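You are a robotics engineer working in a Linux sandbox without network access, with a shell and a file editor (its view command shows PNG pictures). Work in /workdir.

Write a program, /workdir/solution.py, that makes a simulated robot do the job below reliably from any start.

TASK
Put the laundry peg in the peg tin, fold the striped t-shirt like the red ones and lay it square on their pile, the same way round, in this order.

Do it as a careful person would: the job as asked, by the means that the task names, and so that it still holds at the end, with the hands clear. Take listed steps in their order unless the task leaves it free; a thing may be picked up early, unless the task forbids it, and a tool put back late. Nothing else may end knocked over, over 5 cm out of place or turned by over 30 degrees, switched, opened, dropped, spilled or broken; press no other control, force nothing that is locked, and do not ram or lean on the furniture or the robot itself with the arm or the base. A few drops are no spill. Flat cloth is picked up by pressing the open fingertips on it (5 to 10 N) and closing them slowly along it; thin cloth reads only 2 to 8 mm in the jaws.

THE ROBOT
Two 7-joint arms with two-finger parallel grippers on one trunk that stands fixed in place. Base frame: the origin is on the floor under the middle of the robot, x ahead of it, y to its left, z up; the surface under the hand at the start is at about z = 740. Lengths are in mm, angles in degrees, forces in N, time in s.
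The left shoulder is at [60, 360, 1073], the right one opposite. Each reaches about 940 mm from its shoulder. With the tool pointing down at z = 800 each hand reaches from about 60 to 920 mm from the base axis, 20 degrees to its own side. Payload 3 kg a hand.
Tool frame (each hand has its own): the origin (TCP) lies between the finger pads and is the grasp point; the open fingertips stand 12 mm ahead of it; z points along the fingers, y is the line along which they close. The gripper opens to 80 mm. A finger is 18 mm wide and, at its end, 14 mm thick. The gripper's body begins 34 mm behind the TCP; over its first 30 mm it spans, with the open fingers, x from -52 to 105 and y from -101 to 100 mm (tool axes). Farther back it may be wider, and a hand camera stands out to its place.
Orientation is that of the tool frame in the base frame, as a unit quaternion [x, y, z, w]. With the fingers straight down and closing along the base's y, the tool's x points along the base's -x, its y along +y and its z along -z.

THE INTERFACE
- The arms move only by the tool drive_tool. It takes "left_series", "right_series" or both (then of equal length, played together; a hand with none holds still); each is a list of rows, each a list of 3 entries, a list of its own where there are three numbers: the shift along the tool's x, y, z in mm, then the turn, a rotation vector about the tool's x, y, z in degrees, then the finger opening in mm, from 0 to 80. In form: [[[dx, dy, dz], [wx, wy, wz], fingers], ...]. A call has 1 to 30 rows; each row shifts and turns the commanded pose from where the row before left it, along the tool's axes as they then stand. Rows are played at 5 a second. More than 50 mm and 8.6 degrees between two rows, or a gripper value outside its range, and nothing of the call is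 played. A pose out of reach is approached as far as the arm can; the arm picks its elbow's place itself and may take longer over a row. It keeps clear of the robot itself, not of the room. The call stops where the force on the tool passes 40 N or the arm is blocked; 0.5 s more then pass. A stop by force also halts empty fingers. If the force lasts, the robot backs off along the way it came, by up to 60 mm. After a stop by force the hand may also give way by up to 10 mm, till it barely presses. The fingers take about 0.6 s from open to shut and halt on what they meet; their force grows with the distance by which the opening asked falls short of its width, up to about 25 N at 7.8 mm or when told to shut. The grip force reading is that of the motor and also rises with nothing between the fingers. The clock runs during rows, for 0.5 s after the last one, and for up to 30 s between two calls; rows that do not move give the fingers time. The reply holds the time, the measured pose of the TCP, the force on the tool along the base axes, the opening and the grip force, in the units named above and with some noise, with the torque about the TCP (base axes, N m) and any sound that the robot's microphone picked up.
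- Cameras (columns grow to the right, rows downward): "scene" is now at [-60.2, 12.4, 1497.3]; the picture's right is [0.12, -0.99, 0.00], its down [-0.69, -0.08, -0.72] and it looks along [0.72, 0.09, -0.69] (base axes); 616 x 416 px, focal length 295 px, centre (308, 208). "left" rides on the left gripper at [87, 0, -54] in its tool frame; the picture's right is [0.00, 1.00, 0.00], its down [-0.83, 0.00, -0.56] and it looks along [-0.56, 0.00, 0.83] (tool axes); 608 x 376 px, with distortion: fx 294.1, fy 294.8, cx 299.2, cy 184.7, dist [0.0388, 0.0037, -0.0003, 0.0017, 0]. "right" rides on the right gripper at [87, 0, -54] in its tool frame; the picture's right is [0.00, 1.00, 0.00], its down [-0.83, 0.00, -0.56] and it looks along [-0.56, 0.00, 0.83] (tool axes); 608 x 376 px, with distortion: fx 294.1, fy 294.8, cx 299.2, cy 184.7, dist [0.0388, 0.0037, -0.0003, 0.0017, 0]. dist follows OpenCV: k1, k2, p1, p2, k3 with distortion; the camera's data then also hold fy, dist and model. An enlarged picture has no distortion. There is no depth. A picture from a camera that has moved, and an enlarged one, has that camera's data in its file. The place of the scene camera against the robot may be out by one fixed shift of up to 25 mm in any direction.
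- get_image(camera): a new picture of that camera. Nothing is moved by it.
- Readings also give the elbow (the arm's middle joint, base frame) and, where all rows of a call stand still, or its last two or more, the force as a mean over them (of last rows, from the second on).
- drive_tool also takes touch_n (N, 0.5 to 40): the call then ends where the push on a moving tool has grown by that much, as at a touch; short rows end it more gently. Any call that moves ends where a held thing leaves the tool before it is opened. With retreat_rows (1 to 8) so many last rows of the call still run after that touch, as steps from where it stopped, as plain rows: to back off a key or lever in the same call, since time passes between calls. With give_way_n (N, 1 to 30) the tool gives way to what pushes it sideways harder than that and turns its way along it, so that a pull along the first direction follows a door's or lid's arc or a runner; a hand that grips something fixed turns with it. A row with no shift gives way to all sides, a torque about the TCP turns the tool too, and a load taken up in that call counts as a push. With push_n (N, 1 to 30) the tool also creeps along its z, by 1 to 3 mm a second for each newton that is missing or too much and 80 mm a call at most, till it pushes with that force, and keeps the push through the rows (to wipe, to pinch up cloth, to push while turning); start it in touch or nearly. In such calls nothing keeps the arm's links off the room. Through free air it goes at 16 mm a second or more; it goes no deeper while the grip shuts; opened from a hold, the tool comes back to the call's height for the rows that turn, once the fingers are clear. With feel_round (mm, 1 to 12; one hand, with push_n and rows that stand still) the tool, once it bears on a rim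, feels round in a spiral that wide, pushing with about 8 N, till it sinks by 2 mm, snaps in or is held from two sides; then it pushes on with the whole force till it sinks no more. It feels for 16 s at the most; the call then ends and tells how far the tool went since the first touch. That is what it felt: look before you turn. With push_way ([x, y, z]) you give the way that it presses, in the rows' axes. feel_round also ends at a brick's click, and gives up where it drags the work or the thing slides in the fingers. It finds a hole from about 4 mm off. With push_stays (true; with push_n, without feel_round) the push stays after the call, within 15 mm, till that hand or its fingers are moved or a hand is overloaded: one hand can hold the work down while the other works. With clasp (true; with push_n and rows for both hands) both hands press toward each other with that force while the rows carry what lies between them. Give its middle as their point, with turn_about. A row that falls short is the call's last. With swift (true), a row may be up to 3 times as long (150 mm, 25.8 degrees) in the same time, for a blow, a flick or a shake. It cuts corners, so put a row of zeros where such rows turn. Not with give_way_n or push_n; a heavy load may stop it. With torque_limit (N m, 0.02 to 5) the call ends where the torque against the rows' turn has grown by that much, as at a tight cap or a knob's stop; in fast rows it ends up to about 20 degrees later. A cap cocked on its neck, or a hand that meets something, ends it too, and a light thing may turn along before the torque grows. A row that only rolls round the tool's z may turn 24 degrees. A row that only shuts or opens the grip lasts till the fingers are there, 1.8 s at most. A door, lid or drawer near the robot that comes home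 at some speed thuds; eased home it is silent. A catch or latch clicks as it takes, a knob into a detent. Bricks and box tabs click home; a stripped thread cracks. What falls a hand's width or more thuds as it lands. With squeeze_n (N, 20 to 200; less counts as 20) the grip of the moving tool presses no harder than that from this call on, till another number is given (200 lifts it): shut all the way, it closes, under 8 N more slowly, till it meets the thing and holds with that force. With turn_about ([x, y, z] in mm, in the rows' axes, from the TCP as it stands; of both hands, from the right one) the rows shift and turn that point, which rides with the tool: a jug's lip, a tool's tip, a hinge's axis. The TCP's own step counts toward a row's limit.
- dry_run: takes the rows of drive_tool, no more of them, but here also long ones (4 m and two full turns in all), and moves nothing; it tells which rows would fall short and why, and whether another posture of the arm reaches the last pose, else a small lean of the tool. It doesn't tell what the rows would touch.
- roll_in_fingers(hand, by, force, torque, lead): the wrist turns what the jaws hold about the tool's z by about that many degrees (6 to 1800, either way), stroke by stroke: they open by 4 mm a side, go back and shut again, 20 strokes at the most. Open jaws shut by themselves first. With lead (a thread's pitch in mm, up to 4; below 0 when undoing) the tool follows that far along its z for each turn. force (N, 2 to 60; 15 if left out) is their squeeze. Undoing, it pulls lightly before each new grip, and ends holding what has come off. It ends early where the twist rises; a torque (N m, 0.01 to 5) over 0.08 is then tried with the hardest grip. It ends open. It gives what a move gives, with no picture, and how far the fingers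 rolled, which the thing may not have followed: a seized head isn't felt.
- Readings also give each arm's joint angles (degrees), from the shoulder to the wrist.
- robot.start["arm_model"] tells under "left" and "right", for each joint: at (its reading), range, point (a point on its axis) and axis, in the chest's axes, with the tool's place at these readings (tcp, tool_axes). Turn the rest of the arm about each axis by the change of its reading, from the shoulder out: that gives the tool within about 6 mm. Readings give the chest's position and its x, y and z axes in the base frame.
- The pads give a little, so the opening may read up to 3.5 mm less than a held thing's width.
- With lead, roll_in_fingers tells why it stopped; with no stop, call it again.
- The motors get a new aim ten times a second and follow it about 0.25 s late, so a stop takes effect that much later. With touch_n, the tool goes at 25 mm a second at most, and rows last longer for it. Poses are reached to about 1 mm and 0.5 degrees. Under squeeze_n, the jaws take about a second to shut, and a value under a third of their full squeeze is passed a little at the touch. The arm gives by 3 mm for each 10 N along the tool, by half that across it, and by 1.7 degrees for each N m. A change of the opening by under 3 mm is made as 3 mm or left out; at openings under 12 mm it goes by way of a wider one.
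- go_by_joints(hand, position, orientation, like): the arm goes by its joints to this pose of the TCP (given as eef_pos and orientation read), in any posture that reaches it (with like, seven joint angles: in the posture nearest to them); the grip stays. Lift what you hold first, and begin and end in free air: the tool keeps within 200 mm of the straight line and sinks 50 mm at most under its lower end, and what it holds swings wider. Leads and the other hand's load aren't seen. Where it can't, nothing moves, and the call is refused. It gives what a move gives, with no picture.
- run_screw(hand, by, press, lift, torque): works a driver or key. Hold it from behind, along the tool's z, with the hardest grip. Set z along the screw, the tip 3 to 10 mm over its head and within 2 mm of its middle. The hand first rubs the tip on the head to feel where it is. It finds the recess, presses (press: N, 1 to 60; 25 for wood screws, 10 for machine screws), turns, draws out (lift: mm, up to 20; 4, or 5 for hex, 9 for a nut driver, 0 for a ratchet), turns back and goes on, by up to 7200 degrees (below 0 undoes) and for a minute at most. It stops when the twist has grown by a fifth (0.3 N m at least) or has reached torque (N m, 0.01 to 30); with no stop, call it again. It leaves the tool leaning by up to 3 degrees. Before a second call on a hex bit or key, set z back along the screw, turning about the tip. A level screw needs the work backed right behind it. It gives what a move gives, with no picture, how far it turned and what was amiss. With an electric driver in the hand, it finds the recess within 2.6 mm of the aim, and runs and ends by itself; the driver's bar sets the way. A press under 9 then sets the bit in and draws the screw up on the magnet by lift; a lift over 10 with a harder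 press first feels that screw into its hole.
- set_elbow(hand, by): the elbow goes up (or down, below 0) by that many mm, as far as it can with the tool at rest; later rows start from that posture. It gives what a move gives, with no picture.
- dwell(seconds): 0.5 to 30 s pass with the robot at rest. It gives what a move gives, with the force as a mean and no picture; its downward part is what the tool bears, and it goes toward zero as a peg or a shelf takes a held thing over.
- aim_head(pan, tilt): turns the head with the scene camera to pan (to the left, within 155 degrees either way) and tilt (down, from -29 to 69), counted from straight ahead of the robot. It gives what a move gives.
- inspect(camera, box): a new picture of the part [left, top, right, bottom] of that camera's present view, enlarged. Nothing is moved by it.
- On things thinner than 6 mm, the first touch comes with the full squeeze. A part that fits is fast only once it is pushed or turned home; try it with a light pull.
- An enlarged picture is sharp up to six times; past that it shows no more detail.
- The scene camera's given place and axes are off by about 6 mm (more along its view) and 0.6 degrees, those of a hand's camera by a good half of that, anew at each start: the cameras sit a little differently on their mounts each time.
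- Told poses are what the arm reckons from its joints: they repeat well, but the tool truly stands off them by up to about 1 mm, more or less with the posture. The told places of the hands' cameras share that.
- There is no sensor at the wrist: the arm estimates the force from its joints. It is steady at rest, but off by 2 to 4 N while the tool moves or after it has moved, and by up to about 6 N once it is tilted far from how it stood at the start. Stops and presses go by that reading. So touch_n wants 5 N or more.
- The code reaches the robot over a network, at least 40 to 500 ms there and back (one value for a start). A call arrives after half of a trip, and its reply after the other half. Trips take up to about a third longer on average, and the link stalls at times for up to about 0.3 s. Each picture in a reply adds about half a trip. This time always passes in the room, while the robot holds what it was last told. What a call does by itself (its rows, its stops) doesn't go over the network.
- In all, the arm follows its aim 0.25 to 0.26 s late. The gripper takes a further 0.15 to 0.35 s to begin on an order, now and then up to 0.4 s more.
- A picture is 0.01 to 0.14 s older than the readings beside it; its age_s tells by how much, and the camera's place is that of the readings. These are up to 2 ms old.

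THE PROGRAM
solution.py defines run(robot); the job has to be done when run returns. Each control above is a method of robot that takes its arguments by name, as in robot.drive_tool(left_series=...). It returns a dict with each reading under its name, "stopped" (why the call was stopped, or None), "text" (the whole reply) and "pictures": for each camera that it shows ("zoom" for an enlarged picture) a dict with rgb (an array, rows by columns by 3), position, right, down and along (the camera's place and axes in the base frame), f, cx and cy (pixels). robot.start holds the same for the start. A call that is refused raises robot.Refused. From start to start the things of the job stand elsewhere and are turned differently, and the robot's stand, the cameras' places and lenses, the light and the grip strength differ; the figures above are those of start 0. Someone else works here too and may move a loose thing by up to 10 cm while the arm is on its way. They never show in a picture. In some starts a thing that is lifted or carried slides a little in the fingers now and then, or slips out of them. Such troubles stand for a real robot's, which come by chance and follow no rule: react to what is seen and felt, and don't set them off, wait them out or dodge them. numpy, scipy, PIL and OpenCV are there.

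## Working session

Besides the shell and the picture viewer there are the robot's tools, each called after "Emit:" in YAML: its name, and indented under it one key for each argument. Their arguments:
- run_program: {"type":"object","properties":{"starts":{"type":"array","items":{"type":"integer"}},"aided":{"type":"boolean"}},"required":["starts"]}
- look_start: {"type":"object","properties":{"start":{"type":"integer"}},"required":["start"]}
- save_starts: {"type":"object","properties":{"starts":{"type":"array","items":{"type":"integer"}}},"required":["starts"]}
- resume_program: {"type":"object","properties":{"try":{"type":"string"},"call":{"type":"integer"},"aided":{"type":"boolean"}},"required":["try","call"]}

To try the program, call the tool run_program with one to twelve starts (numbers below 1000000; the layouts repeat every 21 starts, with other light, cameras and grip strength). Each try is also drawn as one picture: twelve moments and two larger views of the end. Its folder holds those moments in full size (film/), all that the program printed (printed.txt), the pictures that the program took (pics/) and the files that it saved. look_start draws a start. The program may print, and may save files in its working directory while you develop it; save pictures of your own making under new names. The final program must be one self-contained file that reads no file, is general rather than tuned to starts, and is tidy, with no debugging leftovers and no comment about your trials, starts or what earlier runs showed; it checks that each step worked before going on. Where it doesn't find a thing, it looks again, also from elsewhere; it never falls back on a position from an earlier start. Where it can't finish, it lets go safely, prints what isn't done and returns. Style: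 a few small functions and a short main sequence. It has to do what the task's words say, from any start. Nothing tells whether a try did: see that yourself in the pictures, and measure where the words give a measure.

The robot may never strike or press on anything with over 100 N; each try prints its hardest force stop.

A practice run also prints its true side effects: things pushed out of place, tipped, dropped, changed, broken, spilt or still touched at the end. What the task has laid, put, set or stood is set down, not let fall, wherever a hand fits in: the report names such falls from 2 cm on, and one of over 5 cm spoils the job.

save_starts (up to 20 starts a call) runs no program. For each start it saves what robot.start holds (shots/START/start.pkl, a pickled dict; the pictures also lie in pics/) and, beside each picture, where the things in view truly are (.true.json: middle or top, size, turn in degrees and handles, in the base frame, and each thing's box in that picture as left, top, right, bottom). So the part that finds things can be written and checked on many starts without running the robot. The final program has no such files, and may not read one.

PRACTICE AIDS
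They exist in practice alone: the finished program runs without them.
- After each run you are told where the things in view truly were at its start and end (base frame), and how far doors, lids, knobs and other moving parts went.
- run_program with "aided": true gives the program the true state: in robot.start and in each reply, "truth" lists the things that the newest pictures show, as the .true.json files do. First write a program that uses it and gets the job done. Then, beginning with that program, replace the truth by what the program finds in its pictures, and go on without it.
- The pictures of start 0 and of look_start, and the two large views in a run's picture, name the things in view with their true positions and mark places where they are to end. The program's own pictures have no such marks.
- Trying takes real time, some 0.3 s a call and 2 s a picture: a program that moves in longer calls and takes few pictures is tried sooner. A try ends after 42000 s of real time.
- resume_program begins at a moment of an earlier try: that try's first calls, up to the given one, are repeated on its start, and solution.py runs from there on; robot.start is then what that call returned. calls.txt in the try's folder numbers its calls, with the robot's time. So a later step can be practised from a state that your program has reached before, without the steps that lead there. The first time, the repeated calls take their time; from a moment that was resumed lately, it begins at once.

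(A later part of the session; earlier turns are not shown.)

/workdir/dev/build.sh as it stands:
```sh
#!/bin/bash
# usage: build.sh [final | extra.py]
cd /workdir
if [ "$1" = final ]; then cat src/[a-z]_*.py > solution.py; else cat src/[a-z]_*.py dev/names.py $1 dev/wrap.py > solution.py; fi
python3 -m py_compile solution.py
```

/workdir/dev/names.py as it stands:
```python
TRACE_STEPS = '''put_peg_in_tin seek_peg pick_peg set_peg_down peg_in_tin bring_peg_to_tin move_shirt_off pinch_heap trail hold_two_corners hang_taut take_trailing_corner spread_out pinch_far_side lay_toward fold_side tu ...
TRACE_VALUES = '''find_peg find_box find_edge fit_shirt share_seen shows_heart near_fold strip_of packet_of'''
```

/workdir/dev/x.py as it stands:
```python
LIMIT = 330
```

Emit:
run_program:
  starts: [0,1,3,13,15]
  aided: true

```text
start 0: the program ran to its end; ended at 2 s after 2 calls; force stops 0; side effects: none; picture: runs/007_start0/film.png
truly, at the start (base frame, mm): laundry peg middle [622.0, -131.0, 748.0], turned -34.0 degrees; tin top [740.0, 400.0, 744.0], turned 0.0 degrees; striped t-shirt middle [801.0, 102.0, 762.0], its own corners (two of the hem, then the upper outer ends) [[752.0, 74.0, 743.0], [804.0, 108.0, 742.0], [839.0, 43.0, 741.0], [747.0, 212.0, 742.0]], the middle of its top edge [843.0, 141.0, 742.0], 22% lying open; folded red t-shirt middle [763.0, -341.0, 771.0], turned -64.0 degrees; folded red t-shirt middle [760.0, -341.0, 750.0], turned -67.0 degrees; peg tin middle [740.0, 400.0, 757.0], turned 0.0 degrees
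truly, at the end (base frame, mm): laundry peg middle [622.0, -131.0, 748.0], turned -34.0 degrees; tin top [740.0, 400.0, 744.0], turned 0.0 degrees; striped t-shirt middle [801.0, 102.0, 762.0], its own corners (two of the hem, then the upper outer ends) [[752.0, 74.0, 743.0], [804.0, 108.0, 742.0], [839.0, 43.0, 741.0], [747.0, 212.0, 742.0]], the middle of its top edge [843.0, 141.0, 742.0], 22% lying open
) for y in (-760, 620)])
  File "solution.py", line 412, in scene
    camera = self.readings['pictures'].get('scene') or self.picture('scene')
                                                       ~~~~~~~~~~~~^^^^^^^^^
  File "solution.py", line 408, in picture
    return self.call('get_image', camera=camera)['pictures'][camera]
           ~~~~~~~~~^^^^^^^^^^^^^^^^^^^^^^^^^^^^
  File "solution.py", line 906, in _logged_call
    r = _call(self, control, **kw); _S['calls'] += 1; _S['t'] = r['time_s']
                                                                ~^^^^^^^^^^
KeyError: 'time_s'

sim time 1.9

start 1: the program ran to its end; ended at 2 s after 2 calls; force stops 0; side effects: none; picture: runs/007_start1/film.png
truly, at the start (base frame, mm): laundry peg middle [690.0, -282.0, 748.0], turned -3.0 degrees; tin top [740.0, 250.0, 744.0], turned 0.0 degrees; striped t-shirt middle [721.0, -50.0, 762.0], its own corners (two of the hem, then the upper outer ends) [[670.0, -72.0, 743.0], [725.0, -44.0, 742.0], [752.0, -112.0, 741.0], [679.0, 66.0, 742.0]], the middle of its top edge [767.0, -15.0, 742.0], 22% lying open; peg tin middle [740.0, 250.0, 757.0], turned 0.0 degrees; folded red t-shirt middle [835.0, -435.0, 771.0], turned -78.0 degrees; folded red t-shirt middle [834.0, -426.0, 750.0], turned -80.0 degrees
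truly, at the end (base frame, mm): laundry peg middle [690.0, -282.0, 748.0], turned -3.0 degrees; tin top [740.0, 250.0, 744.0], turned 0.0 degrees; striped t-shirt middle [721.0, -50.0, 762.0], its own corners (two of the hem, then the upper outer ends) [[670.0, -72.0, 743.0], [725.0, -44.0, 742.0], [752.0, -112.0, 741.0], [679.0, 66.0, 742.0]], the middle of its top edge [767.0, -15.0, 742.0], 22% lying open
) for y in (-760, 620)])
  File "solution.py", line 412, in scene
    camera = self.readings['pictures'].get('scene') or self.picture('scene')
                                                       ~~~~~~~~~~~~^^^^^^^^^
  File "solution.py", line 408, in picture
    return self.call('get_image', camera=camera)['pictures'][camera]
           ~~~~~~~~~^^^^^^^^^^^^^^^^^^^^^^^^^^^^
  File "solution.py", line 906, in _logged_call
    r = _call(self, control, **kw); _S['calls'] += 1; _S['t'] = r['time_s']
                                                                ~^^^^^^^^^^
KeyError: 'time_s'

sim time 1.8

start 3: the program ran to its end; ended at 2 s after 2 calls; force stops 0; side effects: none; picture: runs/007_start3/film.png
truly, at the start (base frame, mm): laundry peg middle [604.0, -82.0, 748.0], turned 130.0 degrees; tin top [740.0, 350.0, 744.0], turned 0.0 degrees; striped t-shirt middle [737.0, 79.0, 762.0], its own corners (two of the hem, then the upper outer ends) [[695.0, 44.0, 743.0], [740.0, 86.0, 742.0], [785.0, 28.0, 741.0], [665.0, 179.0, 742.0]], the middle of its top edge [773.0, 125.0, 742.0], 22% lying open; peg tin middle [740.0, 350.0, 757.0], turned 0.0 degrees
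truly, at the end (base frame, mm): laundry peg middle [604.0, -82.0, 748.0], turned 130.0 degrees; tin top [740.0, 350.0, 744.0], turned 0.0 degrees; striped t-shirt middle [737.0, 79.0, 762.0], its own corners (two of the hem, then the upper outer ends) [[695.0, 44.0, 743.0], [740.0, 86.0, 742.0], [785.0, 28.0, 741.0], [665.0, 179.0, 742.0]], the middle of its top edge [773.0, 125.0, 742.0], 22% lying open
) for y in (-760, 620)])
  File "solution.py", line 412, in scene
    camera = self.readings['pictures'].get('scene') or self.picture('scene')
                                                       ~~~~~~~~~~~~^^^^^^^^^
  File "solution.py", line 408, in picture
    return self.call('get_image', camera=camera)['pictures'][camera]
           ~~~~~~~~~^^^^^^^^^^^^^^^^^^^^^^^^^^^^
  File "solution.py", line 906, in _logged_call
    r = _call(self, control, **kw); _S['calls'] += 1; _S['t'] = r['time_s']
                                                                ~^^^^^^^^^^
KeyError: 'time_s'

sim time 1.6

start 13: the program ran to its end; ended at 2 s after 2 calls; force stops 0; side effects: none; picture: runs/007_start13/film.png
truly, at the start (base frame, mm): laundry peg middle [761.0, -152.0, 748.0], turned -54.0 degrees; tin top [740.0, 350.0, 744.0], turned 0.0 degrees; striped t-shirt middle [767.0, 52.0, 762.0], its own corners (two of the hem, then the upper outer ends) [[716.0, 30.0, 743.0], [771.0, 58.0, 742.0], [798.0, -10.0, 741.0], [725.0, 168.0, 742.0]], the middle of its top edge [813.0, 87.0, 742.0], 22% lying open; peg tin middle [740.0, 350.0, 757.0], turned 0.0 degrees; folded red t-shirt middle [813.0, -328.0, 771.0], turned -74.0 degrees; folded red t-shirt middle [812.0, -320.0, 750.0], turned -77.0 degrees
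truly, at the end (base frame, mm): laundry peg middle [761.0, -152.0, 748.0], turned -54.0 degrees; tin top [740.0, 350.0, 744.0], turned 0.0 degrees; striped t-shirt middle [767.0, 52.0, 762.0], its own corners (two of the hem, then the upper outer ends) [[716.0, 30.0, 743.0], [771.0, 58.0, 742.0], [798.0, -10.0, 741.0], [725.0, 168.0, 742.0]], the middle of its top edge [813.0, 87.0, 742.0], 22% lying open
) for y in (-760, 620)])
  File "solution.py", line 412, in scene
    camera = self.readings['pictures'].get('scene') or self.picture('scene')
                                                       ~~~~~~~~~~~~^^^^^^^^^
  File "solution.py", line 408, in picture
    return self.call('get_image', camera=camera)['pictures'][camera]
           ~~~~~~~~~^^^^^^^^^^^^^^^^^^^^^^^^^^^^
  File "solution.py", line 906, in _logged_call
    r = _call(self, control, **kw); _S['calls'] += 1; _S['t'] = r['time_s']
                                                                ~^^^^^^^^^^
KeyError: 'time_s'

sim time 1.9

start 15: the program ran to its end; ended at 2 s after 2 calls; force stops 0; side effects: none; picture: runs/007_start15/film.png
truly, at the start (base frame, mm): laundry peg middle [836.0, -242.0, 748.0], turned 15.0 degrees; tin top [740.0, 300.0, 744.0], turned 0.0 degrees; striped t-shirt middle [737.0, -70.0, 762.0], its own corners (two of the hem, then the upper outer ends) [[698.0, -109.0, 743.0], [739.0, -63.0, 742.0], [789.0, -117.0, 741.0], [657.0, 23.0, 742.0]], the middle of its top edge [768.0, -21.0, 742.0], 22% lying open; folded red t-shirt middle [798.0, -439.0, 771.0], turned -78.0 degrees; folded red t-shirt middle [797.0, -430.0, 750.0], turned -81.0 degrees; peg tin middle [740.0, 300.0, 757.0], turned 0.0 degrees
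truly, at the end (base frame, mm): laundry peg middle [836.0, -242.0, 748.0], turned 15.0 degrees; tin top [740.0, 300.0, 744.0], turned 0.0 degrees; striped t-shirt middle [737.0, -70.0, 762.0], its own corners (two of the hem, then the upper outer ends) [[698.0, -109.0, 743.0], [739.0, -63.0, 742.0], [789.0, -117.0, 741.0], [657.0, 23.0, 742.0]], the middle of its top edge [768.0, -21.0, 742.0], 22% lying open
) for y in (-760, 620)])
  File "solution.py", line 412, in scene
    camera = self.readings['pictures'].get('scene') or self.picture('scene')
                                                       ~~~~~~~~~~~~^^^^^^^^^
  File "solution.py", line 408, in picture
    return self.call('get_image', camera=camera)['pictures'][camera]
           ~~~~~~~~~^^^^^^^^^^^^^^^^^^^^^^^^^^^^
  File "solution.py", line 906, in _logged_call
    r = _call(self, control, **kw); _S['calls'] += 1; _S['t'] = r['time_s']
                                                                ~^^^^^^^^^^
KeyError: 'time_s'

sim time 1.8
```

```bash
cd /workdir && sed -i "s/_S\['t'\] = r\['time_s'\]/_S['t'] = r.get('time_s', _S['t'])/" dev/wrap.py && grep -n "time_s" dev/wrap.py | cut -c1-120; rm -rf runs/007_*; dev/build.sh dev/x.py
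```

```text
21:    r = _call(self, control, **kw); _S['calls'] += 1; _S['t'] = r.get('time_s', _S['t'])
28:        log(f"#{_S['calls']} t{r['time_s']} r{time.time() - _T0:.0f}", *[k for k in kw if 'series' not in k], *[f"{h[
```

Emit:
run_program:
  starts: [0,1,3,13,15]
  aided: true

```text
start 0: the program ran to its end; ended at 330 s after 163 calls; force stops 0; side effects: yd tee is still touched; picture: runs/008_start0/film.png
truly, at the start (base frame, mm): laundry peg middle [622.0, -131.0, 748.0], turned -34.0 degrees; tin top [740.0, 400.0, 744.0], turned 0.0 degrees; striped t-shirt middle [801.0, 102.0, 762.0], its own corners (two of the hem, then the upper outer ends) [[752.0, 74.0, 743.0], [804.0, 108.0, 742.0], [839.0, 43.0, 741.0], [747.0, 212.0, 742.0]], the middle of its top edge [843.0, 141.0, 742.0], 22% lying open; folded red t-shirt middle [763.0, -341.0, 771.0], turned -64.0 degrees; folded red t-shirt middle [760.0, -341.0, 750.0], turned -67.0 degrees; peg tin middle [740.0, 400.0, 757.0], turned 0.0 degrees
truly, at the end (base frame, mm): laundry peg middle [721.0, 398.0, 752.0], turned 0.0 degrees; tin top [740.0, 400.0, 744.0], turned 0.0 degrees; striped t-shirt middle [688.0, 128.0, 766.0], its own corners (two of the hem, then the upper outer ends) [[650.0, 290.0, 866.0], [573.0, 202.0, 751.0], [676.0, -8.0, 743.0], [682.0, 49.0, 766.0]], the middle of its top edge [618.0, -5.0, 742.0], 31% lying open; peg tin middle [740.0, 400.0, 757.0], turned 0.0 degrees; folded red t-shirt middle [760.0, -341.0, 750.0], turned -67.0 degrees; folded red t-shirt middle [763.0, -341.0, 771.0], turned -64.0 degrees
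shirt: the shirt does not hang free
shirt: it slipped out of the fingers
TIME UP
sim time 330.3

start 1: the program ran to its end; ended at 280 s after 163 calls; force stops 0; side effects: none; picture: runs/008_start1/film.png
truly, at the start (base frame, mm): laundry peg middle [690.0, -282.0, 748.0], turned -3.0 degrees; tin top [740.0, 250.0, 744.0], turned 0.0 degrees; striped t-shirt middle [721.0, -50.0, 762.0], its own corners (two of the hem, then the upper outer ends) [[670.0, -72.0, 743.0], [725.0, -44.0, 742.0], [752.0, -112.0, 741.0], [679.0, 66.0, 742.0]], the middle of its top edge [767.0, -15.0, 742.0], 22% lying open; peg tin middle [740.0, 250.0, 757.0], turned 0.0 degrees; folded red t-shirt middle [835.0, -435.0, 771.0], turned -78.0 degrees; folded red t-shirt middle [834.0, -426.0, 750.0], turned -80.0 degrees
truly, at the end (base frame, mm): laundry peg middle [729.0, 250.0, 750.0], turned 0.0 degrees; tin top [740.0, 250.0, 744.0], turned 0.0 degrees; striped t-shirt middle [759.0, -37.0, 752.0], its own corners (two of the hem, then the upper outer ends) [[668.0, 130.0, 742.0], [595.0, -170.0, 749.0], [625.0, -1.0, 750.0], [883.0, 117.0, 741.0]], the middle of its top edge [823.0, -95.0, 775.0], 48% lying open
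peg: it slipped out of the fingers
peg: stopped in row 6 (right hand): the held thing left the tool; the commanded pose is now the measured one
shirt: it slipped out of the fingers
shirt: it slipped out of the fingers
shirt: it slipped out of the fingers
shirt: it slipped out of the fingers
Not done: the shirt is not folded on the pile
sim time 280.4

start 3: the program ran to its end; ended at 325 s after 167 calls; force stops 1, the hardest at 40 N; side effects: none; picture: runs/008_start3/film.png
truly, at the start (base frame, mm): laundry peg middle [604.0, -82.0, 748.0], turned 130.0 degrees; tin top [740.0, 350.0, 744.0], turned 0.0 degrees; striped t-shirt middle [737.0, 79.0, 762.0], its own corners (two of the hem, then the upper outer ends) [[695.0, 44.0, 743.0], [740.0, 86.0, 742.0], [785.0, 28.0, 741.0], [665.0, 179.0, 742.0]], the middle of its top edge [773.0, 125.0, 742.0], 22% lying open; peg tin middle [740.0, 350.0, 757.0], turned 0.0 degrees
truly, at the end (base frame, mm): laundry peg middle [723.0, 353.0, 752.0], turned 180.0 degrees; tin top [740.0, 350.0, 744.0], turned 0.0 degrees; striped t-shirt middle [648.0, -107.0, 758.0], its own corners (two of the hem, then the upper outer ends) [[728.0, -273.0, 742.0], [674.0, -135.0, 780.0], [591.0, 24.0, 743.0], [753.0, -47.0, 747.0]], the middle of its top edge [667.0, 47.0, 742.0], 34% lying open
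shirt: it slipped out of the fingers
shirt: stopped in row 2 (left hand): the force on the tool passed its limit at 40 N (the readings are from after the stop); the commanded pose is now the measured one
shirt: the striped t-shirt is not in view
shirt: the shirt does not hang free
Not done: the shirt is not folded on the pile
sim time 324.8

start 13: the program ran to its end; ended at 154 s after 97 calls; force stops 0; side effects: yd tee on the floor; picture: runs/008_start13/film.png
truly, at the start (base frame, mm): laundry peg middle [761.0, -152.0, 748.0], turned -54.0 degrees; tin top [740.0, 350.0, 744.0], turned 0.0 degrees; striped t-shirt middle [767.0, 52.0, 762.0], its own corners (two of the hem, then the upper outer ends) [[716.0, 30.0, 743.0], [771.0, 58.0, 742.0], [798.0, -10.0, 741.0], [725.0, 168.0, 742.0]], the middle of its top edge [813.0, 87.0, 742.0], 22% lying open; peg tin middle [740.0, 350.0, 757.0], turned 0.0 degrees; folded red t-shirt middle [813.0, -328.0, 771.0], turned -74.0 degrees; folded red t-shirt middle [812.0, -320.0, 750.0], turned -77.0 degrees
truly, at the end (base frame, mm): laundry peg middle [721.0, 345.0, 752.0], turned 0.0 degrees; tin top [740.0, 349.0, 744.0], turned 0.0 degrees; striped t-shirt middle [419.0, 91.0, 13.0], its own corners (two of the hem, then the upper outer ends) [[389.0, 340.0, 6.0], [370.0, 231.0, 1.0], [427.0, -36.0, 1.0], [333.0, 43.0, 18.0]], the middle of its top edge [501.0, -70.0, 26.0], 39% lying open
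shirt: the striped t-shirt is not in view
shirt: the striped t-shirt is not in view
shirt: the striped t-shirt is not in view
shirt: the striped t-shirt is not in view
Not done: the shirt is not folded on the pile
sim time 153.8

start 15: the program ran to its end; ended at 277 s after 147 calls; force stops 0; side effects: yd tee on the floor; picture: runs/008_start15/film.png
truly, at the start (base frame, mm): laundry peg middle [836.0, -242.0, 748.0], turned 15.0 degrees; tin top [740.0, 300.0, 744.0], turned 0.0 degrees; striped t-shirt middle [737.0, -70.0, 762.0], its own corners (two of the hem, then the upper outer ends) [[698.0, -109.0, 743.0], [739.0, -63.0, 742.0], [789.0, -117.0, 741.0], [657.0, 23.0, 742.0]], the middle of its top edge [768.0, -21.0, 742.0], 22% lying open; folded red t-shirt middle [798.0, -439.0, 771.0], turned -78.0 degrees; folded red t-shirt middle [797.0, -430.0, 750.0], turned -81.0 degrees; peg tin middle [740.0, 300.0, 757.0], turned 0.0 degrees
truly, at the end (base frame, mm): laundry peg middle [721.0, 298.0, 752.0], turned 0.0 degrees; tin top [739.0, 300.0, 744.0], turned 0.0 degrees; striped t-shirt middle [488.0, -34.0, 17.0], its own corners (two of the hem, then the upper outer ends) [[442.0, 30.0, 2.0], [541.0, 174.0, 6.0], [507.0, -3.0, 65.0], [433.0, -120.0, 2.0]], the middle of its top edge [590.0, -128.0, 3.0], 38% lying open
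shirt: it slipped out of the fingers
shirt: the striped t-shirt is not in view
shirt: the striped t-shirt is not in view
shirt: the striped t-shirt is not in view
Not done: the shirt is not folded on the pile
sim time 277.1
```

```bash
cd /workdir && sed -n '/> fold_sides/,$p' runs/008_start13/log.txt | cut -c1-210 | head -90
```

```text
> fold_sides . .
  #40 t47.0 r149 swift L[631, 59, 1204] F[-1, 0, 0] w79.6 g0 R[470, -411, 1020] F[1, 2, 1] w79.7 g0 
    truth (767.00,52.00,762.00) ((716.00,30.00,743.00),(771.00,58.00,742.00),(798.00,-10.00,741.00),(725.00,168.00,742.00)) neck (813.00,87.00,742.00) open 0.22 top 805.00
    view v12_fold_sides
  < fit_shirt Lie([684.6, 124.5],349.2)
  > spread_out . . .
    > hold_two_corners . . .
      > pinch_heap . . .
        #42 t49.1 r156 swift L[760, 42, 852] F[-2, -1, 1] w59.5 g0 
        #43 t50.2 r171 L[761, 43, 792] F[-2, 0, 2] w59.5 g0 
        #44 t53.0 r252 push_n L[761, 43, 778] F[0, -1, 3] w59.5 g0 
        #45 t55.6 r349 L[760, 43, 774] F[-2, -1, 3] w8.5 g36 
      < pinch_heap (left,[760.0, 42.5])
      > trail . . left
        #46 t57.9 r455 swift L[654, -22, 1298] F[-1, -1, -1] w8.0 g36 R[471, -411, 1019] F[0, 1, -1] w79.7 g0 
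        #47 t61.7 r594 L[657, 308, 885] F[-2, 0, 0] w8.0 g35 
        #48 t63.6 r653 swift R[653, -23, 1014] F[1, 0, -1] w79.7 g0 
          truth (665.00,267.00,806.00) ((639.00,290.00,790.00),(648.00,262.00,780.00),(624.00,205.00,748.00),(634.00,188.00,741.00)) neck (664.00,194.00,765.00) open 0.18 top 897.00
          view v13_trail
      < trail ([657.1, 165.1],228.17)
      #50 t67.0 r780 L[657, 310, 815] F[-1, 0, 1] w8.0 g35 R[470, -412, 1020] F[1, 1, -1] w79.7 g0 
      #51 t69.4 r838 L[657, 308, 865] F[-1, -1, 0] w36.0 g0 
      #52 t70.8 r855 swift L[657, 164, 824] F[-1, 0, 2] w44.0 g0 
      #53 t71.7 r877 L[658, 166, 765] F[-1, -1, 5] w44.0 g0 
      #54 t73.3 r922 push_n L[658, 166, 763] F[-2, 0, 5] w44.0 g0 
      #55 t74.9 r967 L[659, 167, 762] F[0, 0, 6] w4.1 g36 
      > trail . . left
        #56 t77.5 r1025 swift L[658, -20, 1297] F[1, 0, -3] w3.9 g36 R[471, -412, 1020] F[1, 0, -1] w79.7 g0 
        #57 t81.3 r1108 L[658, 309, 886] F[-1, -1, 1] w3.9 g36 
        #58 t83.3 r1153 swift R[654, -24, 1013] F[0, 1, 0] w79.7 g0 
          truth (653.00,236.00,792.00) ((606.00,40.00,748.00),(615.00,148.00,741.00),(618.00,315.00,849.00),(635.00,309.00,854.00)) neck (666.00,321.00,852.00) open 0.25 top 887.00
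          view v14_trail
      < trail ([661.8, 39.9],353.57)
      #60 t86.0 r1227 L[659, 310, 816] F[-2, 1, 2] w3.7 g36 R[470, -412, 1019] F[1, 1, -1] w79.7 g0 
      #61 t87.7 r1265 L[658, 309, 866] F[-1, -1, -1] w31.8 g0 
      #62 t89.3 r1285 swift L[662, 39, 824] F[-2, -1, 1] w43.9 g0 
      #63 t90.5 r1296 L[662, 41, 764] F[-1, -3, 1] w43.9 g0 
      #64 t92.0 r1335 push_n L[662, 41, 758] F[-1, -2, 2] w43.9 g0 
      #65 t94.6 r1400 L[662, 41, 757] F[-1, 1, 4] w3.4 g36 
      > trail . . left
        #66 t97.1 r1458 swift L[656, -21, 1298] F[1, 0, 0] w3.2 g36 R[470, -411, 1020] F[0, 1, -1] w79.7 g0 
        #67 t100.9 r1537 L[658, 307, 884] F[-1, -1, 1] w3.2 g36 
        #68 t102.9 r1581 swift R[656, -25, 1013] F[1, 1, 1] w79.7 g0 
          truth (659.00,138.00,772.00) ((636.00,305.00,866.00),(724.00,134.00,797.00),(574.00,-5.00,741.00),(635.00,149.00,747.00)) neck (728.00,37.00,742.00) open 0.31 top 889.00
          view v15_trail
      < trail ([656.9, -45.0],437.11)
      #70 t104.4 r1614 swift R[657, -45, 825] F[1, 0, 0] w43.7 g0 
      #71 t105.5 r1641 R[658, -46, 764] F[2, 1, 0] w43.7 g0 
      #72 t107.2 r1677 push_n R[658, -45, 755] F[-1, 1, 4] w43.5 g0 
      #73 t110.2 r1748 R[658, -44, 754] F[1, 1, 7] w3.6 g36 
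    > hang_taut . .
      #74 t113.0 r1804 L[670, 221, 1199] F[-2, 0, 0] w3.2 g35 R[671, -144, 1196] F[0, 1, -2] w3.6 g36 
      #75 t115.8 r1858 touch_n L[670, 268, 1200] F[-2, -2, 0] w3.2 g36 R[671, -190, 1198] F[-1, 3, 0] w3.6 g36 stopped in row 7 (left hand): the force on the tool changed by as much as was asked; the commanded 
      #76 t116.8 r1878 L[669, 257, 1200] F[0, 0, 0] w3.2 g36 R[670, -180, 1200] F[0, 1, -1] w3.6 g36 
        truth (672.00,34.00,1110.00) ((641.00,267.00,1183.00),(646.00,133.00,997.00),(659.00,-177.00,1107.00),(679.00,80.00,937.00)) neck (671.00,-132.00,1069.00) open 0.18 top 1204.00
        truth (671.00,34.00,1110.00) ((641.00,267.00,1183.00),(635.00,133.00,998.00),(660.00,-177.00,1107.00),(677.00,80.00,937.00)) neck (671.00,-133.00,1069.00) open 0.18 top 1204.00
        view v16_hang_taut
    < hang_taut ([..],-0.34)
    > lay_toward . Lie([595.0, -181.5],90.0) {l:(215,433.55),r:(130,-3.55)}
      #79 t122.5 r2033 L[384, 254, 772] F[0, -2, 2] w3.1 g36 R[470, -184, 772] F[1, 2, -1] w3.2 g36 
    #80 t124.3 r2079 L[385, 254, 882] F[-1, -1, 1] w30.9 g0 R[470, -185, 883] F[1, -1, 0] w31.3 g0 
  #81 t126.7 r2095 swift L[630, 58, 1204] F[-1, -1, -1] w80.1 g0 R[470, -412, 1019] F[0, 0, -1] w79.7 g0 
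    truth (419.00,91.00,13.00) ((389.00,340.00,6.00),(370.00,231.00,1.00),(427.00,-36.00,1.00),(333.00,43.00,18.00)) neck (501.00,-70.00,26.00) open 0.39 top 43.00
    view v17_fold_sides
  !  fold_sides the striped t-shirt is not in view
> let_go . .
  #83 t128.2 r2100 L[630, 58, 1264] F[-1, 0, 0] w80.1 g0 R[470, -412, 1079] F[0, 0, -1] w79.7 g0 
  #84 t131.5 r2109 swift L[468, 488, 1019] F[0, -1, 1] w80.1 g0 R[470, -411, 1020] F[0, 1, 0] w79.7 g0 
> fold_sides . .
  #85 t134.3 r2117 swift L[630, 58, 1202] F[-1, -1, 1] w80.1 g0 R[471, -412, 1020] F[0, -1, 0] w79.7 g0 
    truth (419.00,91.00,13.00) ((389.00,340.00,6.00),(370.00,231.00,1.00),(427.00,-36.00,1.00),(333.00,43.00,18.00)) neck (501.00,-70.00,26.00) open 0.39 top 43.00
    view v18_fold_sides
  !  fold_sides the striped t-shirt is not in view
> let_go . .
  #87 t136.0 r2122 L[630, 58, 1262] F[-1, 0, 1] w80.1 g0 R[470, -412, 1080] F[0, 0, 0] w79.7 g0 
  #88 t139.3 r2131 swift L[470, 488, 1019] F[-1, 0, 0] w80.1 g0 R[470, -411, 1021] F[0, 1, -1] w79.7 g0 
> fold_sides . .
  #89 t141.4 r2137 swift L[632, 58, 1203] F[-2, 0, 0] w80.1 g0 R[470, -412, 1020] F[0, 0, -1] w79.7 g0 
    truth (419.00,91.00,13.00) ((389.00,340.00,6.00),(370.00,231.00,1.00),(427.00,-36.00,1.00),(333.00,43.00,18.00)) neck (501.00,-70.00,26.00) open 0.39 top 43.00
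    view v19_fold_sides
  !  fold_sides the striped t-shirt is not in view
> let_go . .
  #91 t143.0 r2142 L[631, 59, 1262] F[-1, 0, -1] w80.1 g0 R[470, -412, 1080] F[0, 1, 0] w79.7 g0 
  #92 t145.5 r2148 swift L[469, 489, 1020] F[-1, -2, 0] w80.1 g0 R[470, -411, 1020] F[0, 0, -1] w79.7 g0 
> fold_sides . .
  #93 t148.4 r2156 swift L[630, 57, 1201] F[-3, -1, 0] w80.1 g0 R[470, -411, 1020] F[0, 0, 0] w79.7 g0 
    truth (419.00,91.00,13.00) ((389.00,340.00,6.00),(370.00,231.00,1.00),(427.00,-36.00,1.00),(333.00,43.00,18.00)) neck (501.00,-70.00,26.00) open 0.39 top 43.00
    view v20_fold_sides
  !  fold_sides the striped t-shirt is not in view
> let_go . .
```

View /workdir/runs/008_start13/film.png

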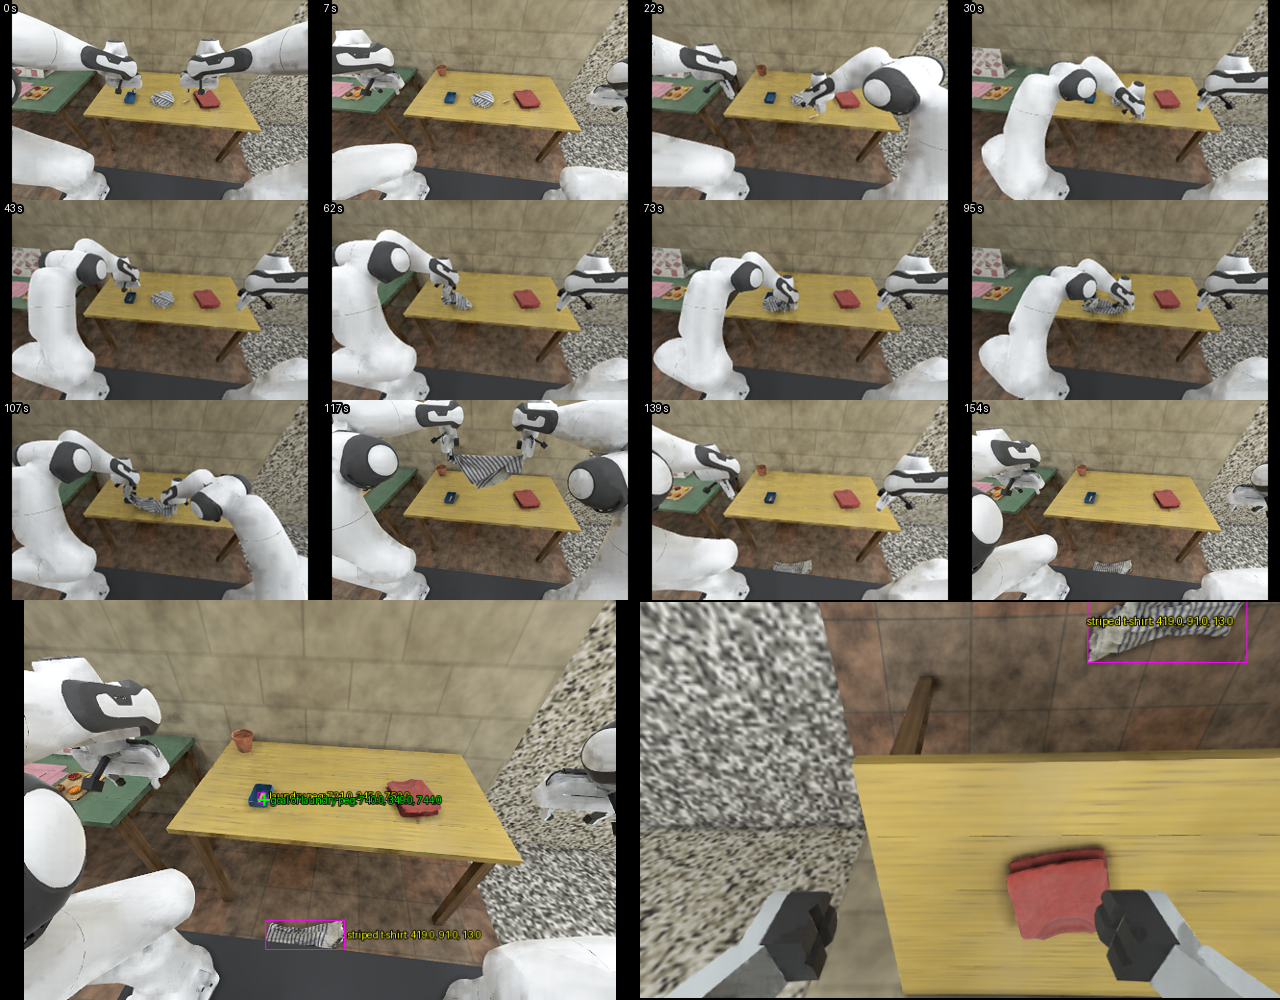

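```bash
cd /workdir && cat > dev/short.py <<'EOF'
import sys,re
for line in open(sys.argv[1]):
    s=line.rstrip()
    s=re.sub(r'\.00','',s); s=re.sub(r'stopped in row (\d+) \((\w+) hand\): (the \w+ \w+ \w+ \w+ \w+).*',r'STOP\1 \2 \3',s)
    s=re.sub(r' r\d+ ',' ',s); s=s.replace(', ',',').replace('swift','sw')
    s=re.sub(r'^ +',lambda m:' '*(len(m.group())//2),s)
    print(s[:200])
EOF
python3 dev/short.py runs/008_start15/log.txt | sed -n '/> fold_sides/,$p' | grep -v "sw L\[4[67]" | head -120
```

```text
> fold_sides . .
  truth (737,-70,762) ((698,-109,743),(739,-63,742),(789,-117,741),(657,23,742)) neck (768,-21,742) open 0.22 top 805
  view v12_fold_sides
 < fit_shirt Lie([653.8,-139.1],7.7)
 > spread_out . . .
  > hold_two_corners . . .
   > pinch_heap . . .
    #42 t55.2 sw R[744,-84,852] F[0,0,-1] w60.0 g0
    #43 t56.3 R[744,-82,792] F[-1,1,1] w60.0 g0
    #44 t59.2 push_n R[743,-81,771] F[-2,-1,3] w60.0 g0
    #45 t63.1 R[743,-81,768] F[0,0,6] w8.2 g30
   < pinch_heap (right,[743.0,-82.0])
   > trail . . right
    #47 t71.0 R[652,-269,887] F[-1,1,0] w7.6 g27
    #48 t72.9 sw L[652,63,1015] F[0,0,-2] w80.0 g0
     truth (655,-242,794) ((625,-300,742),(634,-284,756),(684,-281,741),(609,-60,741)) neck (657,-176,742) open 0.26 top 895
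     view v13_trail
   < trail ([603.7,-77.7],284.35)
   #50 t76.7 L[470,449,1020] F[-1,0,0] w80.0 g0 R[652,-271,817] F[0,0,0] w7.6 g28
   #51 t78.4 R[652,-271,867] F[0,-1,-1] w35.6 g0
   #52 t79.9 sw R[604,-77,824] F[0,1,-1] w43.6 g0
   #53 t81.0 R[605,-78,764] F[0,1,0] w43.6 g0
   #54 t82.7 push_n R[605,-78,755] F[-1,0,3] w43.6 g0
   #55 t88.8 R[605,-79,755] F[0,1,6] w5.1 g4
   > trail . . right
    #57 t95.9 R[655,-270,886] F[-1,2,0] w3.4 g33
    #58 t98.6 sw L[656,65,1013] F[0,0,1] w80.0 g0
     truth (676,-88,772) ((597,-18,754),(627,91,744),(697,115,751),(653,-254,878)) neck (683,-84,764) open 0.36 top 888
     view v14_trail
   < trail ([698.6,96.4],453.62)
   #60 t100.5 sw L[699,96,824] F[-1,0,0] w44.0 g0
   #61 t101.6 L[698,96,765] F[-1,0,1] w44.0 g0
   #62 t103.2 push_n L[699,96,754] F[-2,2,6] w43.9 g0
   #63 t106.1 L[700,96,754] F[1,1,10] w3.5 g33
  > hang_taut . .
   #64 t109.2 L[671,188,1195] F[-1,0,-1] w3.4 g33 R[669,-191,1200] F[-2,0,-2] w3.4 g33
   #65 t112.2 touch_n L[671,236,1197] F[0,-3,0] w3.4 g33 R[669,-236,1200] F[-1,2,0] w3.5 g33 STOP6 right the force on the tool changed
   #66 t113.4 L[669,224,1200] F[0,-1,-1] w3.4 g33 R[669,-226,1200] F[-1,0,0] w3.5 g33
    truth (669,-15,1085) ((664,-165,883),(669,132,876),(667,239,1201),(668,-210,1192)) neck (623,2,1121) open 0.16 top 1204
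    truth (669,-15,1085) ((665,-165,883),(669,132,876),(667,239,1201),(668,-210,1192)) neck (626,2,1121) open 0.16 top 1204
    view v15_hang_taut
  < hang_taut ([..],0.88)
  > take_trailing_corner . . right 339.80
   #69 t118.2 L[875,224,836] F[-2,-2,-1] w3.4 g34 R[875,-224,837] F[0,-1,0] w3.5 g33
   #70 t120.9 L[874,224,895] F[-2,-1,0] w31.4 g0
   #71 t122.7 sw L[630,12,1034] F[-1,1,-1] w79.6 g0
    truth (813,-34,753) ((614,-187,742),(627,132,745),(885,203,757),(876,-208,830)) neck (816,-24,746) open 0.69 top 838
    view v16_take_trailing_corner
   #73 t124.5 sw L[629,-83,924] F[-1,2,-1] w43.6 g0
   #74 t125.3 L[629,-83,924] F[-1,2,-2] w43.6 g0
   #75 t127.2 push_n L[629,-82,907] F[-1,0,0] w43.6 g0
   #76 t128.9 L[629,-82,905] F[-1,0,0] w0.0 g26
   !  take_trailing_corner it slipped out of the fingers
  !  spread_out it slipped out of the fingers
 !  fold_sides it slipped out of the fingers
> let_go . .
 #77 t130.6 L[629,-82,947] F[-2,0,0] w28.1 g0
 #79 t135.6 R[658,-1,800] F[-1,0,1] w3.4 g33
 #80 t138.4 R[659,0,908] F[0,-2,0] w31.4 g0
> fold_sides . .
  truth (763,15,751) ((614,-187,742),(627,133,745),(884,205,756),(613,30,753)) neck (813,-17,746) open 0.49 top 789
  view v17_fold_sides
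 < fit_shirt Lie([614.4,-28.7],-0.8)
 > spread_out . . .
  > hold_two_corners . . .
   > pinch_heap . . .
    #83 t142.5 sw R[724,13,851] F[0,1,0] w60.0 g0
    #84 t143.5 R[726,13,793] F[1,1,0] w60.0 g0
    #85 t146.4 push_n R[726,12,764] F[0,1,2] w60.0 g0
    #86 t149.5 R[727,12,761] F[-1,-1,4] w5.1 g33
   < pinch_heap (right,[725.0,12.0])
   > trail . . right
    #88 t155.9 R[655,-269,884] F[0,0,1] w4.8 g33
    #89 t157.8 sw L[652,62,1013] F[-1,1,-1] w80.0 g0
     truth (662,-191,789) ((670,-248,742),(678,-13,742),(723,-27,759),(613,-305,789)) neck (638,-220,767) open 0.26 top 898
     view v18_trail
   < trail ([669.5,-27.0],327.86)
   #91 t160.7 L[470,451,1019] F[0,1,0] w80.0 g0 R[656,-270,814] F[-1,1,1] w4.8 g33
   #92 t163.3 R[656,-269,866] F[-2,0,-1] w32.8 g0
   #93 t164.8 sw R[668,-26,822] F[0,0,-1] w43.8 g0
   #94 t166.0 R[672,-29,765] F[0,0,1] w43.8 g0
   #95 t167.7 push_n R[672,-28,760] F[0,0,4] w43.9 g0
   #96 t173.8 R[672,-28,758] F[1,0,5] w6.2 g4
   > trail . . right
    #98 t180.6 R[656,-270,883] F[-2,1,-1] w3.9 g33
    #99 t182.5 sw L[653,63,1014] F[0,0,-1] w80.0 g0
     truth (682,-168,777) ((619,-68,751),(650,-252,865),(669,-230,858),(664,-5,746)) neck (670,-208,742) open 0.24 top 887
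     view v19_trail
   < trail ([669.8,-1.3],353.43)
   #101 t186.2 L[472,450,1020] F[-1,0,0] w80.0 g0 R[657,-269,813] F[0,-1,1] w3.9 g33
   #102 t187.9 R[656,-269,864] F[-1,0,0] w31.8 g0
   #103 t189.5 sw R[670,-1,824] F[0,0,0] w43.8 g0
   #104 t191.3 R[671,-2,764] F[0,0,2] w43.8 g0
   #105 t193.0 push_n R[671,-2,760] F[0,1,5] w43.9 g0
   #106 t199.1 R[673,-2,759] F[0,-2,10] w6.3 g5
   > trail . . right
    #108 t206.2 R[655,-270,885] F[-1,2,1] w5.8 g3
    #109 t208.1 sw L[654,62,1011] F[-1,0,-1] w80.0 g0
     truth (664,-113,771) ((656,-36,769),(654,90,747),(657,70,741),(654,-278,873)) neck (668,-157,742) open 0.32 top 885
     view v20_trail
   < trail ([658.4,68.8],423.28)
   #111 t209.7 sw L[659,70,825] F[-1,0,0] w44.0 g0
   #112 t210.7 L[660,69,765] F[-2,1,1] w44.0 g0
   #113 t212.5 push_n L[660,69,756] F[0,0,2] w43.9 g0
   #114 t218.5 L[660,68,756] F[-1,0,4] w6.4 g18
  > hang_taut . .
   #115 t221.4 L[670,174,1198] F[0,0,0] w6.3 g17 R[669,-177,1201] F[0,0,1] w5.8 g3
   #116 t225.0 touch_n L[668,233,1199] F[-1,-3,-1] w6.2 g17 R[668,-235,1201] F[-1,2,0] w3.7 g33 STOP7 left the force on the tool changed
   #117 t226.2 L[670,224,1200] F[-1,0,-1] w6.2 g17 R[670,-224,1199] F[-2,-1,1] w3.7 g33
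    truth (669,12,1147) ((630,7,1010),(669,241,1197),(669,226,1179),(669,-232,1185)) neck (694,-16,1088) open 0.19 top 1208
    truth (669,12,1147) ((629,7,1010),(669,241,1197),(669,226,1179),(669,-232,1185)) neck (694,-16,1088) open 0.20 top 1208
    view v21_hang_taut
  < hang_taut ([..],0.17)
  > take_trailing_corner . . right 221.10
   #120 t230.0 L[753,224,836] F[0,-2,1] w6.3 g17 R[756,-225,836] F[-1,2,0] w3.7 g34
   #121 t231.6 L[753,224,895] F[-1,0,-1] w34.3 g0
   #122 t233.1 sw L[628,12,1032] F[-1,1,-1] w80.0 g0
    truth (743,-15,763) ((592,-13,752),(753,203,746),(744,185,741),(756,-234,822)) neck (758,-33,742) open 0.33 top 839
    view v22_take_trailing_corner
   #124 t234.9 sw L[609,-18,824] F[-1,0,0] w44.0 g0
```

```bash
cd /workdir && python3 dev/short.py runs/008_start15/log.txt | sed -n '/#124 t/,$p' | grep -v "sw L\[4[67]" | head -42; echo ======; python3 dev/short.py runs/008_start0/log.txt | sed -n '/> fold_sides/,$p' | grep -E "truth|push_n|<|!|STOP|>" | grep -v "> trail" | head -70
```

```text
   #124 t234.9 sw L[609,-18,824] F[-1,0,0] w44.0 g0
   #125 t236.0 L[610,-19,764] F[-1,1,2] w44.0 g0
   #126 t237.7 push_n L[610,-19,755] F[0,0,1] w44.0 g0
   #127 t239.6 L[611,-19,754] F[-1,1,5] w3.9 g11
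  > hang_taut . .
   #128 t242.8 L[667,146,1198] F[0,-1,0] w3.7 g11 R[670,-146,1201] F[-2,1,2] w3.7 g33
   #129 t244.7 touch_n L[668,163,1197] F[0,-5,-1] w3.7 g10 R[670,-163,1200] F[-1,3,0] w3.7 g33 STOP3 left the force on the tool changed
   #130 t245.8 L[669,153,1200] F[0,0,0] w3.7 g10 R[669,-153,1200] F[-1,1,0] w3.7 g33
    truth (669,-24,1019) ((668,169,1198),(674,202,902),(645,-51,770),(669,-161,1186)) neck (714,-152,960) open 0.12 top 1205
    truth (669,-24,1019) ((668,169,1198),(672,203,902),(647,-51,770),(669,-161,1186)) neck (710,-156,960) open 0.12 top 1205
    view v23_hang_taut
  < hang_taut ([..],-0.89)
  > lay_toward . Lie([594.0,220.0],-90.0) {r:(215,368.05),l:(130,61.95)}
   #133 t252.0 L[468,158,774] F[-2,-3,0] w3.6 g10 R[385,-150,771] F[1,2,0] w3.2 g33
  #134 t254.1 L[469,158,883] F[-1,1,0] w31.6 g0 R[386,-150,881] F[-1,0,0] w31.2 g0
  truth (488,-34,17) ((442,30,2),(541,174,6),(507,-3,65),(433,-120,2)) neck (590,-128,3) open 0.38 top 65
  view v24_fold_sides
 !  fold_sides the striped t-shirt is not in view
> let_go . .
 #137 t258.0 L[470,450,1081] F[0,0,1] w79.8 g0 R[604,-21,1268] F[0,0,0] w79.9 g0
> fold_sides . .
  truth (488,-34,17) ((442,30,2),(541,174,6),(507,-3,65),(433,-120,2)) neck (590,-128,3) open 0.38 top 65
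  view v25_fold_sides
 !  fold_sides the striped t-shirt is not in view
> let_go . .
 #141 t265.2 L[470,450,1080] F[0,0,-1] w79.8 g0 R[602,-21,1267] F[-1,1,-1] w79.9 g0
> fold_sides . .
  truth (488,-34,17) ((442,30,2),(541,174,6),(507,-3,65),(433,-120,2)) neck (590,-128,3) open 0.38 top 65
  view v26_fold_sides
 !  fold_sides the striped t-shirt is not in view
> let_go . .
 #145 t273.1 L[470,450,1080] F[-1,1,0] w79.8 g0 R[603,-20,1265] F[-1,1,0] w79.9 g0
#147 t277.1 sw L[380,519,1100] F[-1,2,0] w79.8 g0 R[380,-521,1100] F[-2,-2,1] w79.9 g0
======
> fold_sides . .
  truth (801,102,762) ((752,74,743),(804,108,742),(839,43,741),(747,212,742)) neck (843,141,742) open 0.22 top 805
 < fit_shirt Lie([707.9,48.0],-0.9)
 > spread_out . . .
  > hold_two_corners . . .
   > pinch_heap . . .
    #30 t41.4 push_n L[786,89,775] F[2,1,3] w59.9 g0
   < pinch_heap (left,[786.0,89.5])
     truth (662,257,806) ((652,266,813),(674,264,791),(643,172,769),(634,210,741)) neck (672,176,756) open 0.16 top 897
   < trail ([667.7,158.2],226.86)
   #40 t64.2 push_n L[668,159,759] F[-2,0,5] w44.3 g0
     truth (664,281,796) ((629,287,765),(686,273,796),(658,326,890),(616,280,828)) neck (659,310,860) open 0.15 top 895
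   < trail ([623.7,211.1],181.03)
   #50 t85.5 push_n L[624,211,760] F[-1,-1,5] w44.3 g0
     truth (665,233,781) ((641,300,787),(608,133,750),(750,89,749),(679,309,741)) neck (671,183,741) open 0.22 top 897
   < trail ([728.5,101.3],295.36)
   #60 t106.3 push_n L[729,101,756] F[-1,1,7] w43.4 g0
     truth (666,176,777) ((643,9,742),(567,187,747),(653,273,876),(674,-24,749)) neck (575,211,748) open 0.28 top 890
   < trail ([679.5,-10.9],396.47)
   #70 t128.2 push_n L[680,-11,756] F[0,0,3] w44.5 g0
   !  hold_two_corners the shirt does not hang free
  !  spread_out the shirt does not hang free
 !  fold_sides the shirt does not hang free
> let_go . .
> fold_sides . .
  truth (669,177,760) ((630,5,742),(565,182,748),(641,313,761),(651,2,758)) neck (574,208,747) open 0.31 top 804
 < fit_shirt Lie([1003.0,186.8],170.8)
 > spread_out . . .
  > hold_two_corners . . .
   > pinch_heap . . .
    #80 t146.1 push_n L[648,183,771] F[0,0,1] w59.9 g0
   < pinch_heap (left,[648.0,183.5])
     truth (654,277,805) ((585,201,742),(619,326,799),(688,250,741),(582,215,748)) neck (638,333,815) open 0.15 top 895
   < trail ([624.0,203.3],185.97)
   #90 t169.4 push_n L[625,203,768] F[0,0,7] w43.7 g0
     truth (678,294,810) ((609,277,773),(624,383,761),(689,138,741),(608,293,789)) neck (670,362,756) open 0.18 top 903
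   < trail ([691.2,144.4],243.79)
   #100 t190.5 push_n L[692,144,755] F[-1,2,9] w43.6 g0
     truth (677,119,768) ((654,-106,747),(759,53,742),(655,298,878),(666,-37,745)) neck (737,200,747) open 0.32 top 889
   < trail ([659.7,-87.3],470.45)
   #108 t207.9 push_n R[660,-87,758] F[-2,0,2] w43.9 g0
  > hang_taut . .
   #111 t217.4 touch_n L[670,293,1201] F[1,-5,-1] w4.1 g25 R[670,-237,1201] F[1,5,0] w3.2 g25 STOP8 left the force on the tool changed
    truth (669,43,1118) ((670,-246,1191),(685,16,1023),(670,286,1194),(675,-96,962)) neck (680,153,1009) open 0.17 top 1211
    truth (669,43,1118) ((670,-246,1191),(684,16,1023),(670,287,1194),(674,-96,962)) neck (681,153,1009) open 0.17 top 1211
  < hang_taut ([..],0.43)
  > take_trailing_corner . . left 254.20
    truth (754,123,756) ((806,-105,742),(698,72,741),(788,285,830),(640,-53,745)) neck (633,209,742) open 0.50 top 841
   #121 t232.3 push_n R[642,-8,755] F[-1,0,5] w43.9 g0
  > hang_taut . .
   #124 t245.0 touch_n L[670,252,1199] F[2,-2,-1] w4.1 g25 R[671,-193,1197] F[1,4,-1] w3.4 g25 STOP7 right the force on the tool changed
    truth (675,31,1087) ((672,-114,864),(675,181,891),(670,242,1196),(683,-218,1183)) neck (671,21,1117) open 0.14 top 1207
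    truth (675,31,1087) ((673,-114,864),(676,181,891),(670,242,1196),(683,-218,1183)) neck (671,21,1117) open 0.15 top 1207
  < hang_taut ([..],0.89)
  > take_trailing_corner . . left 351.20
    truth (825,49,755) ((622,-113,742),(635,195,747),(880,241,830),(907,-187,754)) neck (857,48,746) open 0.67 top 841
   #134 t259.7 push_n R[642,127,881] F[0,1,3] w43.9 g0
   !  take_trailing_corner it slipped out of the fingers
  !  spread_out it slipped out of the fingers
 !  fold_sides it slipped out of the fingers
> let_go . .
> fold_sides . .
  truth (768,1,752) ((622,-113,742),(635,194,748),(628,32,778),(910,-186,753)) neck (833,36,755) open 0.47 top 797
 < fit_shirt Lie([630.7,49.6],357.6)
 > spread_out . . .
  > hold_two_corners . . .
   > pinch_heap . . .
    #144 t279.5 push_n L[741,-3,764] F[0,0,2] w59.9 g0
   < pinch_heap (left,[740.0,-2.5])
     truth (666,235,789) ((625,40,744),(667,262,741),(594,334,788),(764,108,755)) neck (627,273,791) open 0.23 top 898
```

```bash
cd /workdir && ls runs/008_start0/*.png runs/008_start15/*.png runs/008_start1/*.png runs/008_start3/*.png | grep -E "hang|trailing" | tr '\n' ' '; cat dev/mont.py; python3 dev/mont.py m1 5 300 $(ls runs/008_start{0,15,1,3,13}/v*.png | grep -E "hang|trailing")
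```

```text
runs/008_start0/v18_hang_taut.png runs/008_start0/v19_take_trailing_corner.png runs/008_start0/v20_hang_taut.png runs/008_start0/v21_take_trailing_corner.png runs/008_start1/v21_hang_taut.png runs/008_start1/v22_take_trailing_corner.png runs/008_start1/v26_hang_taut.png runs/008_start1/v27_take_trailing_corner.png runs/008_start15/v15_hang_taut.png runs/008_start15/v16_take_trailing_corner.png runs/008_start15/v21_hang_taut.png runs/008_start15/v22_take_trailing_corner.png runs/008_start15/v23_hang_taut.png runs/008_start3/v12_hang_taut.png runs/008_start3/v13_take_trailing_corner.png import sys,cv2,numpy as np,os
def mont(files,out,cols=3,w=616,h=416,labels=None):
    ims=[]
    for i,f in enumerate(files):
        im=cv2.imread(f) if isinstance(f,str) else f.copy()
        s=min(w/im.shape[1],h/im.shape[0]); im=cv2.resize(im,None,fx=s,fy=s,interpolation=cv2.INTER_CUBIC if s>1 else cv2.INTER_AREA)
        c=np.zeros((h,w,3),np.uint8); c[:im.shape[0],:im.shape[1]]=im[:h,:w]
        lab=labels[i] if labels else (os.path.basename(f)[:-4] if isinstance(f,str) else '')
        cv2.putText(c,lab,(5,18),0,0.55,(0,0,255),2); ims.append(c)
    while len(ims)%cols: ims.append(np.zeros((h,w,3),np.uint8))
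    cv2.imwrite(out,np.vstack([np.hstack(ims[i:i+cols]) for i in range(0,len(ims),cols)]))
if __name__=='__main__':
    mont(sys.argv[4:],'/workdir/pics/'+sys.argv[1]+'.png',int(sys.argv[2]),int(sys.argv[3]),int(int(sys.argv[3])*0.675))
```

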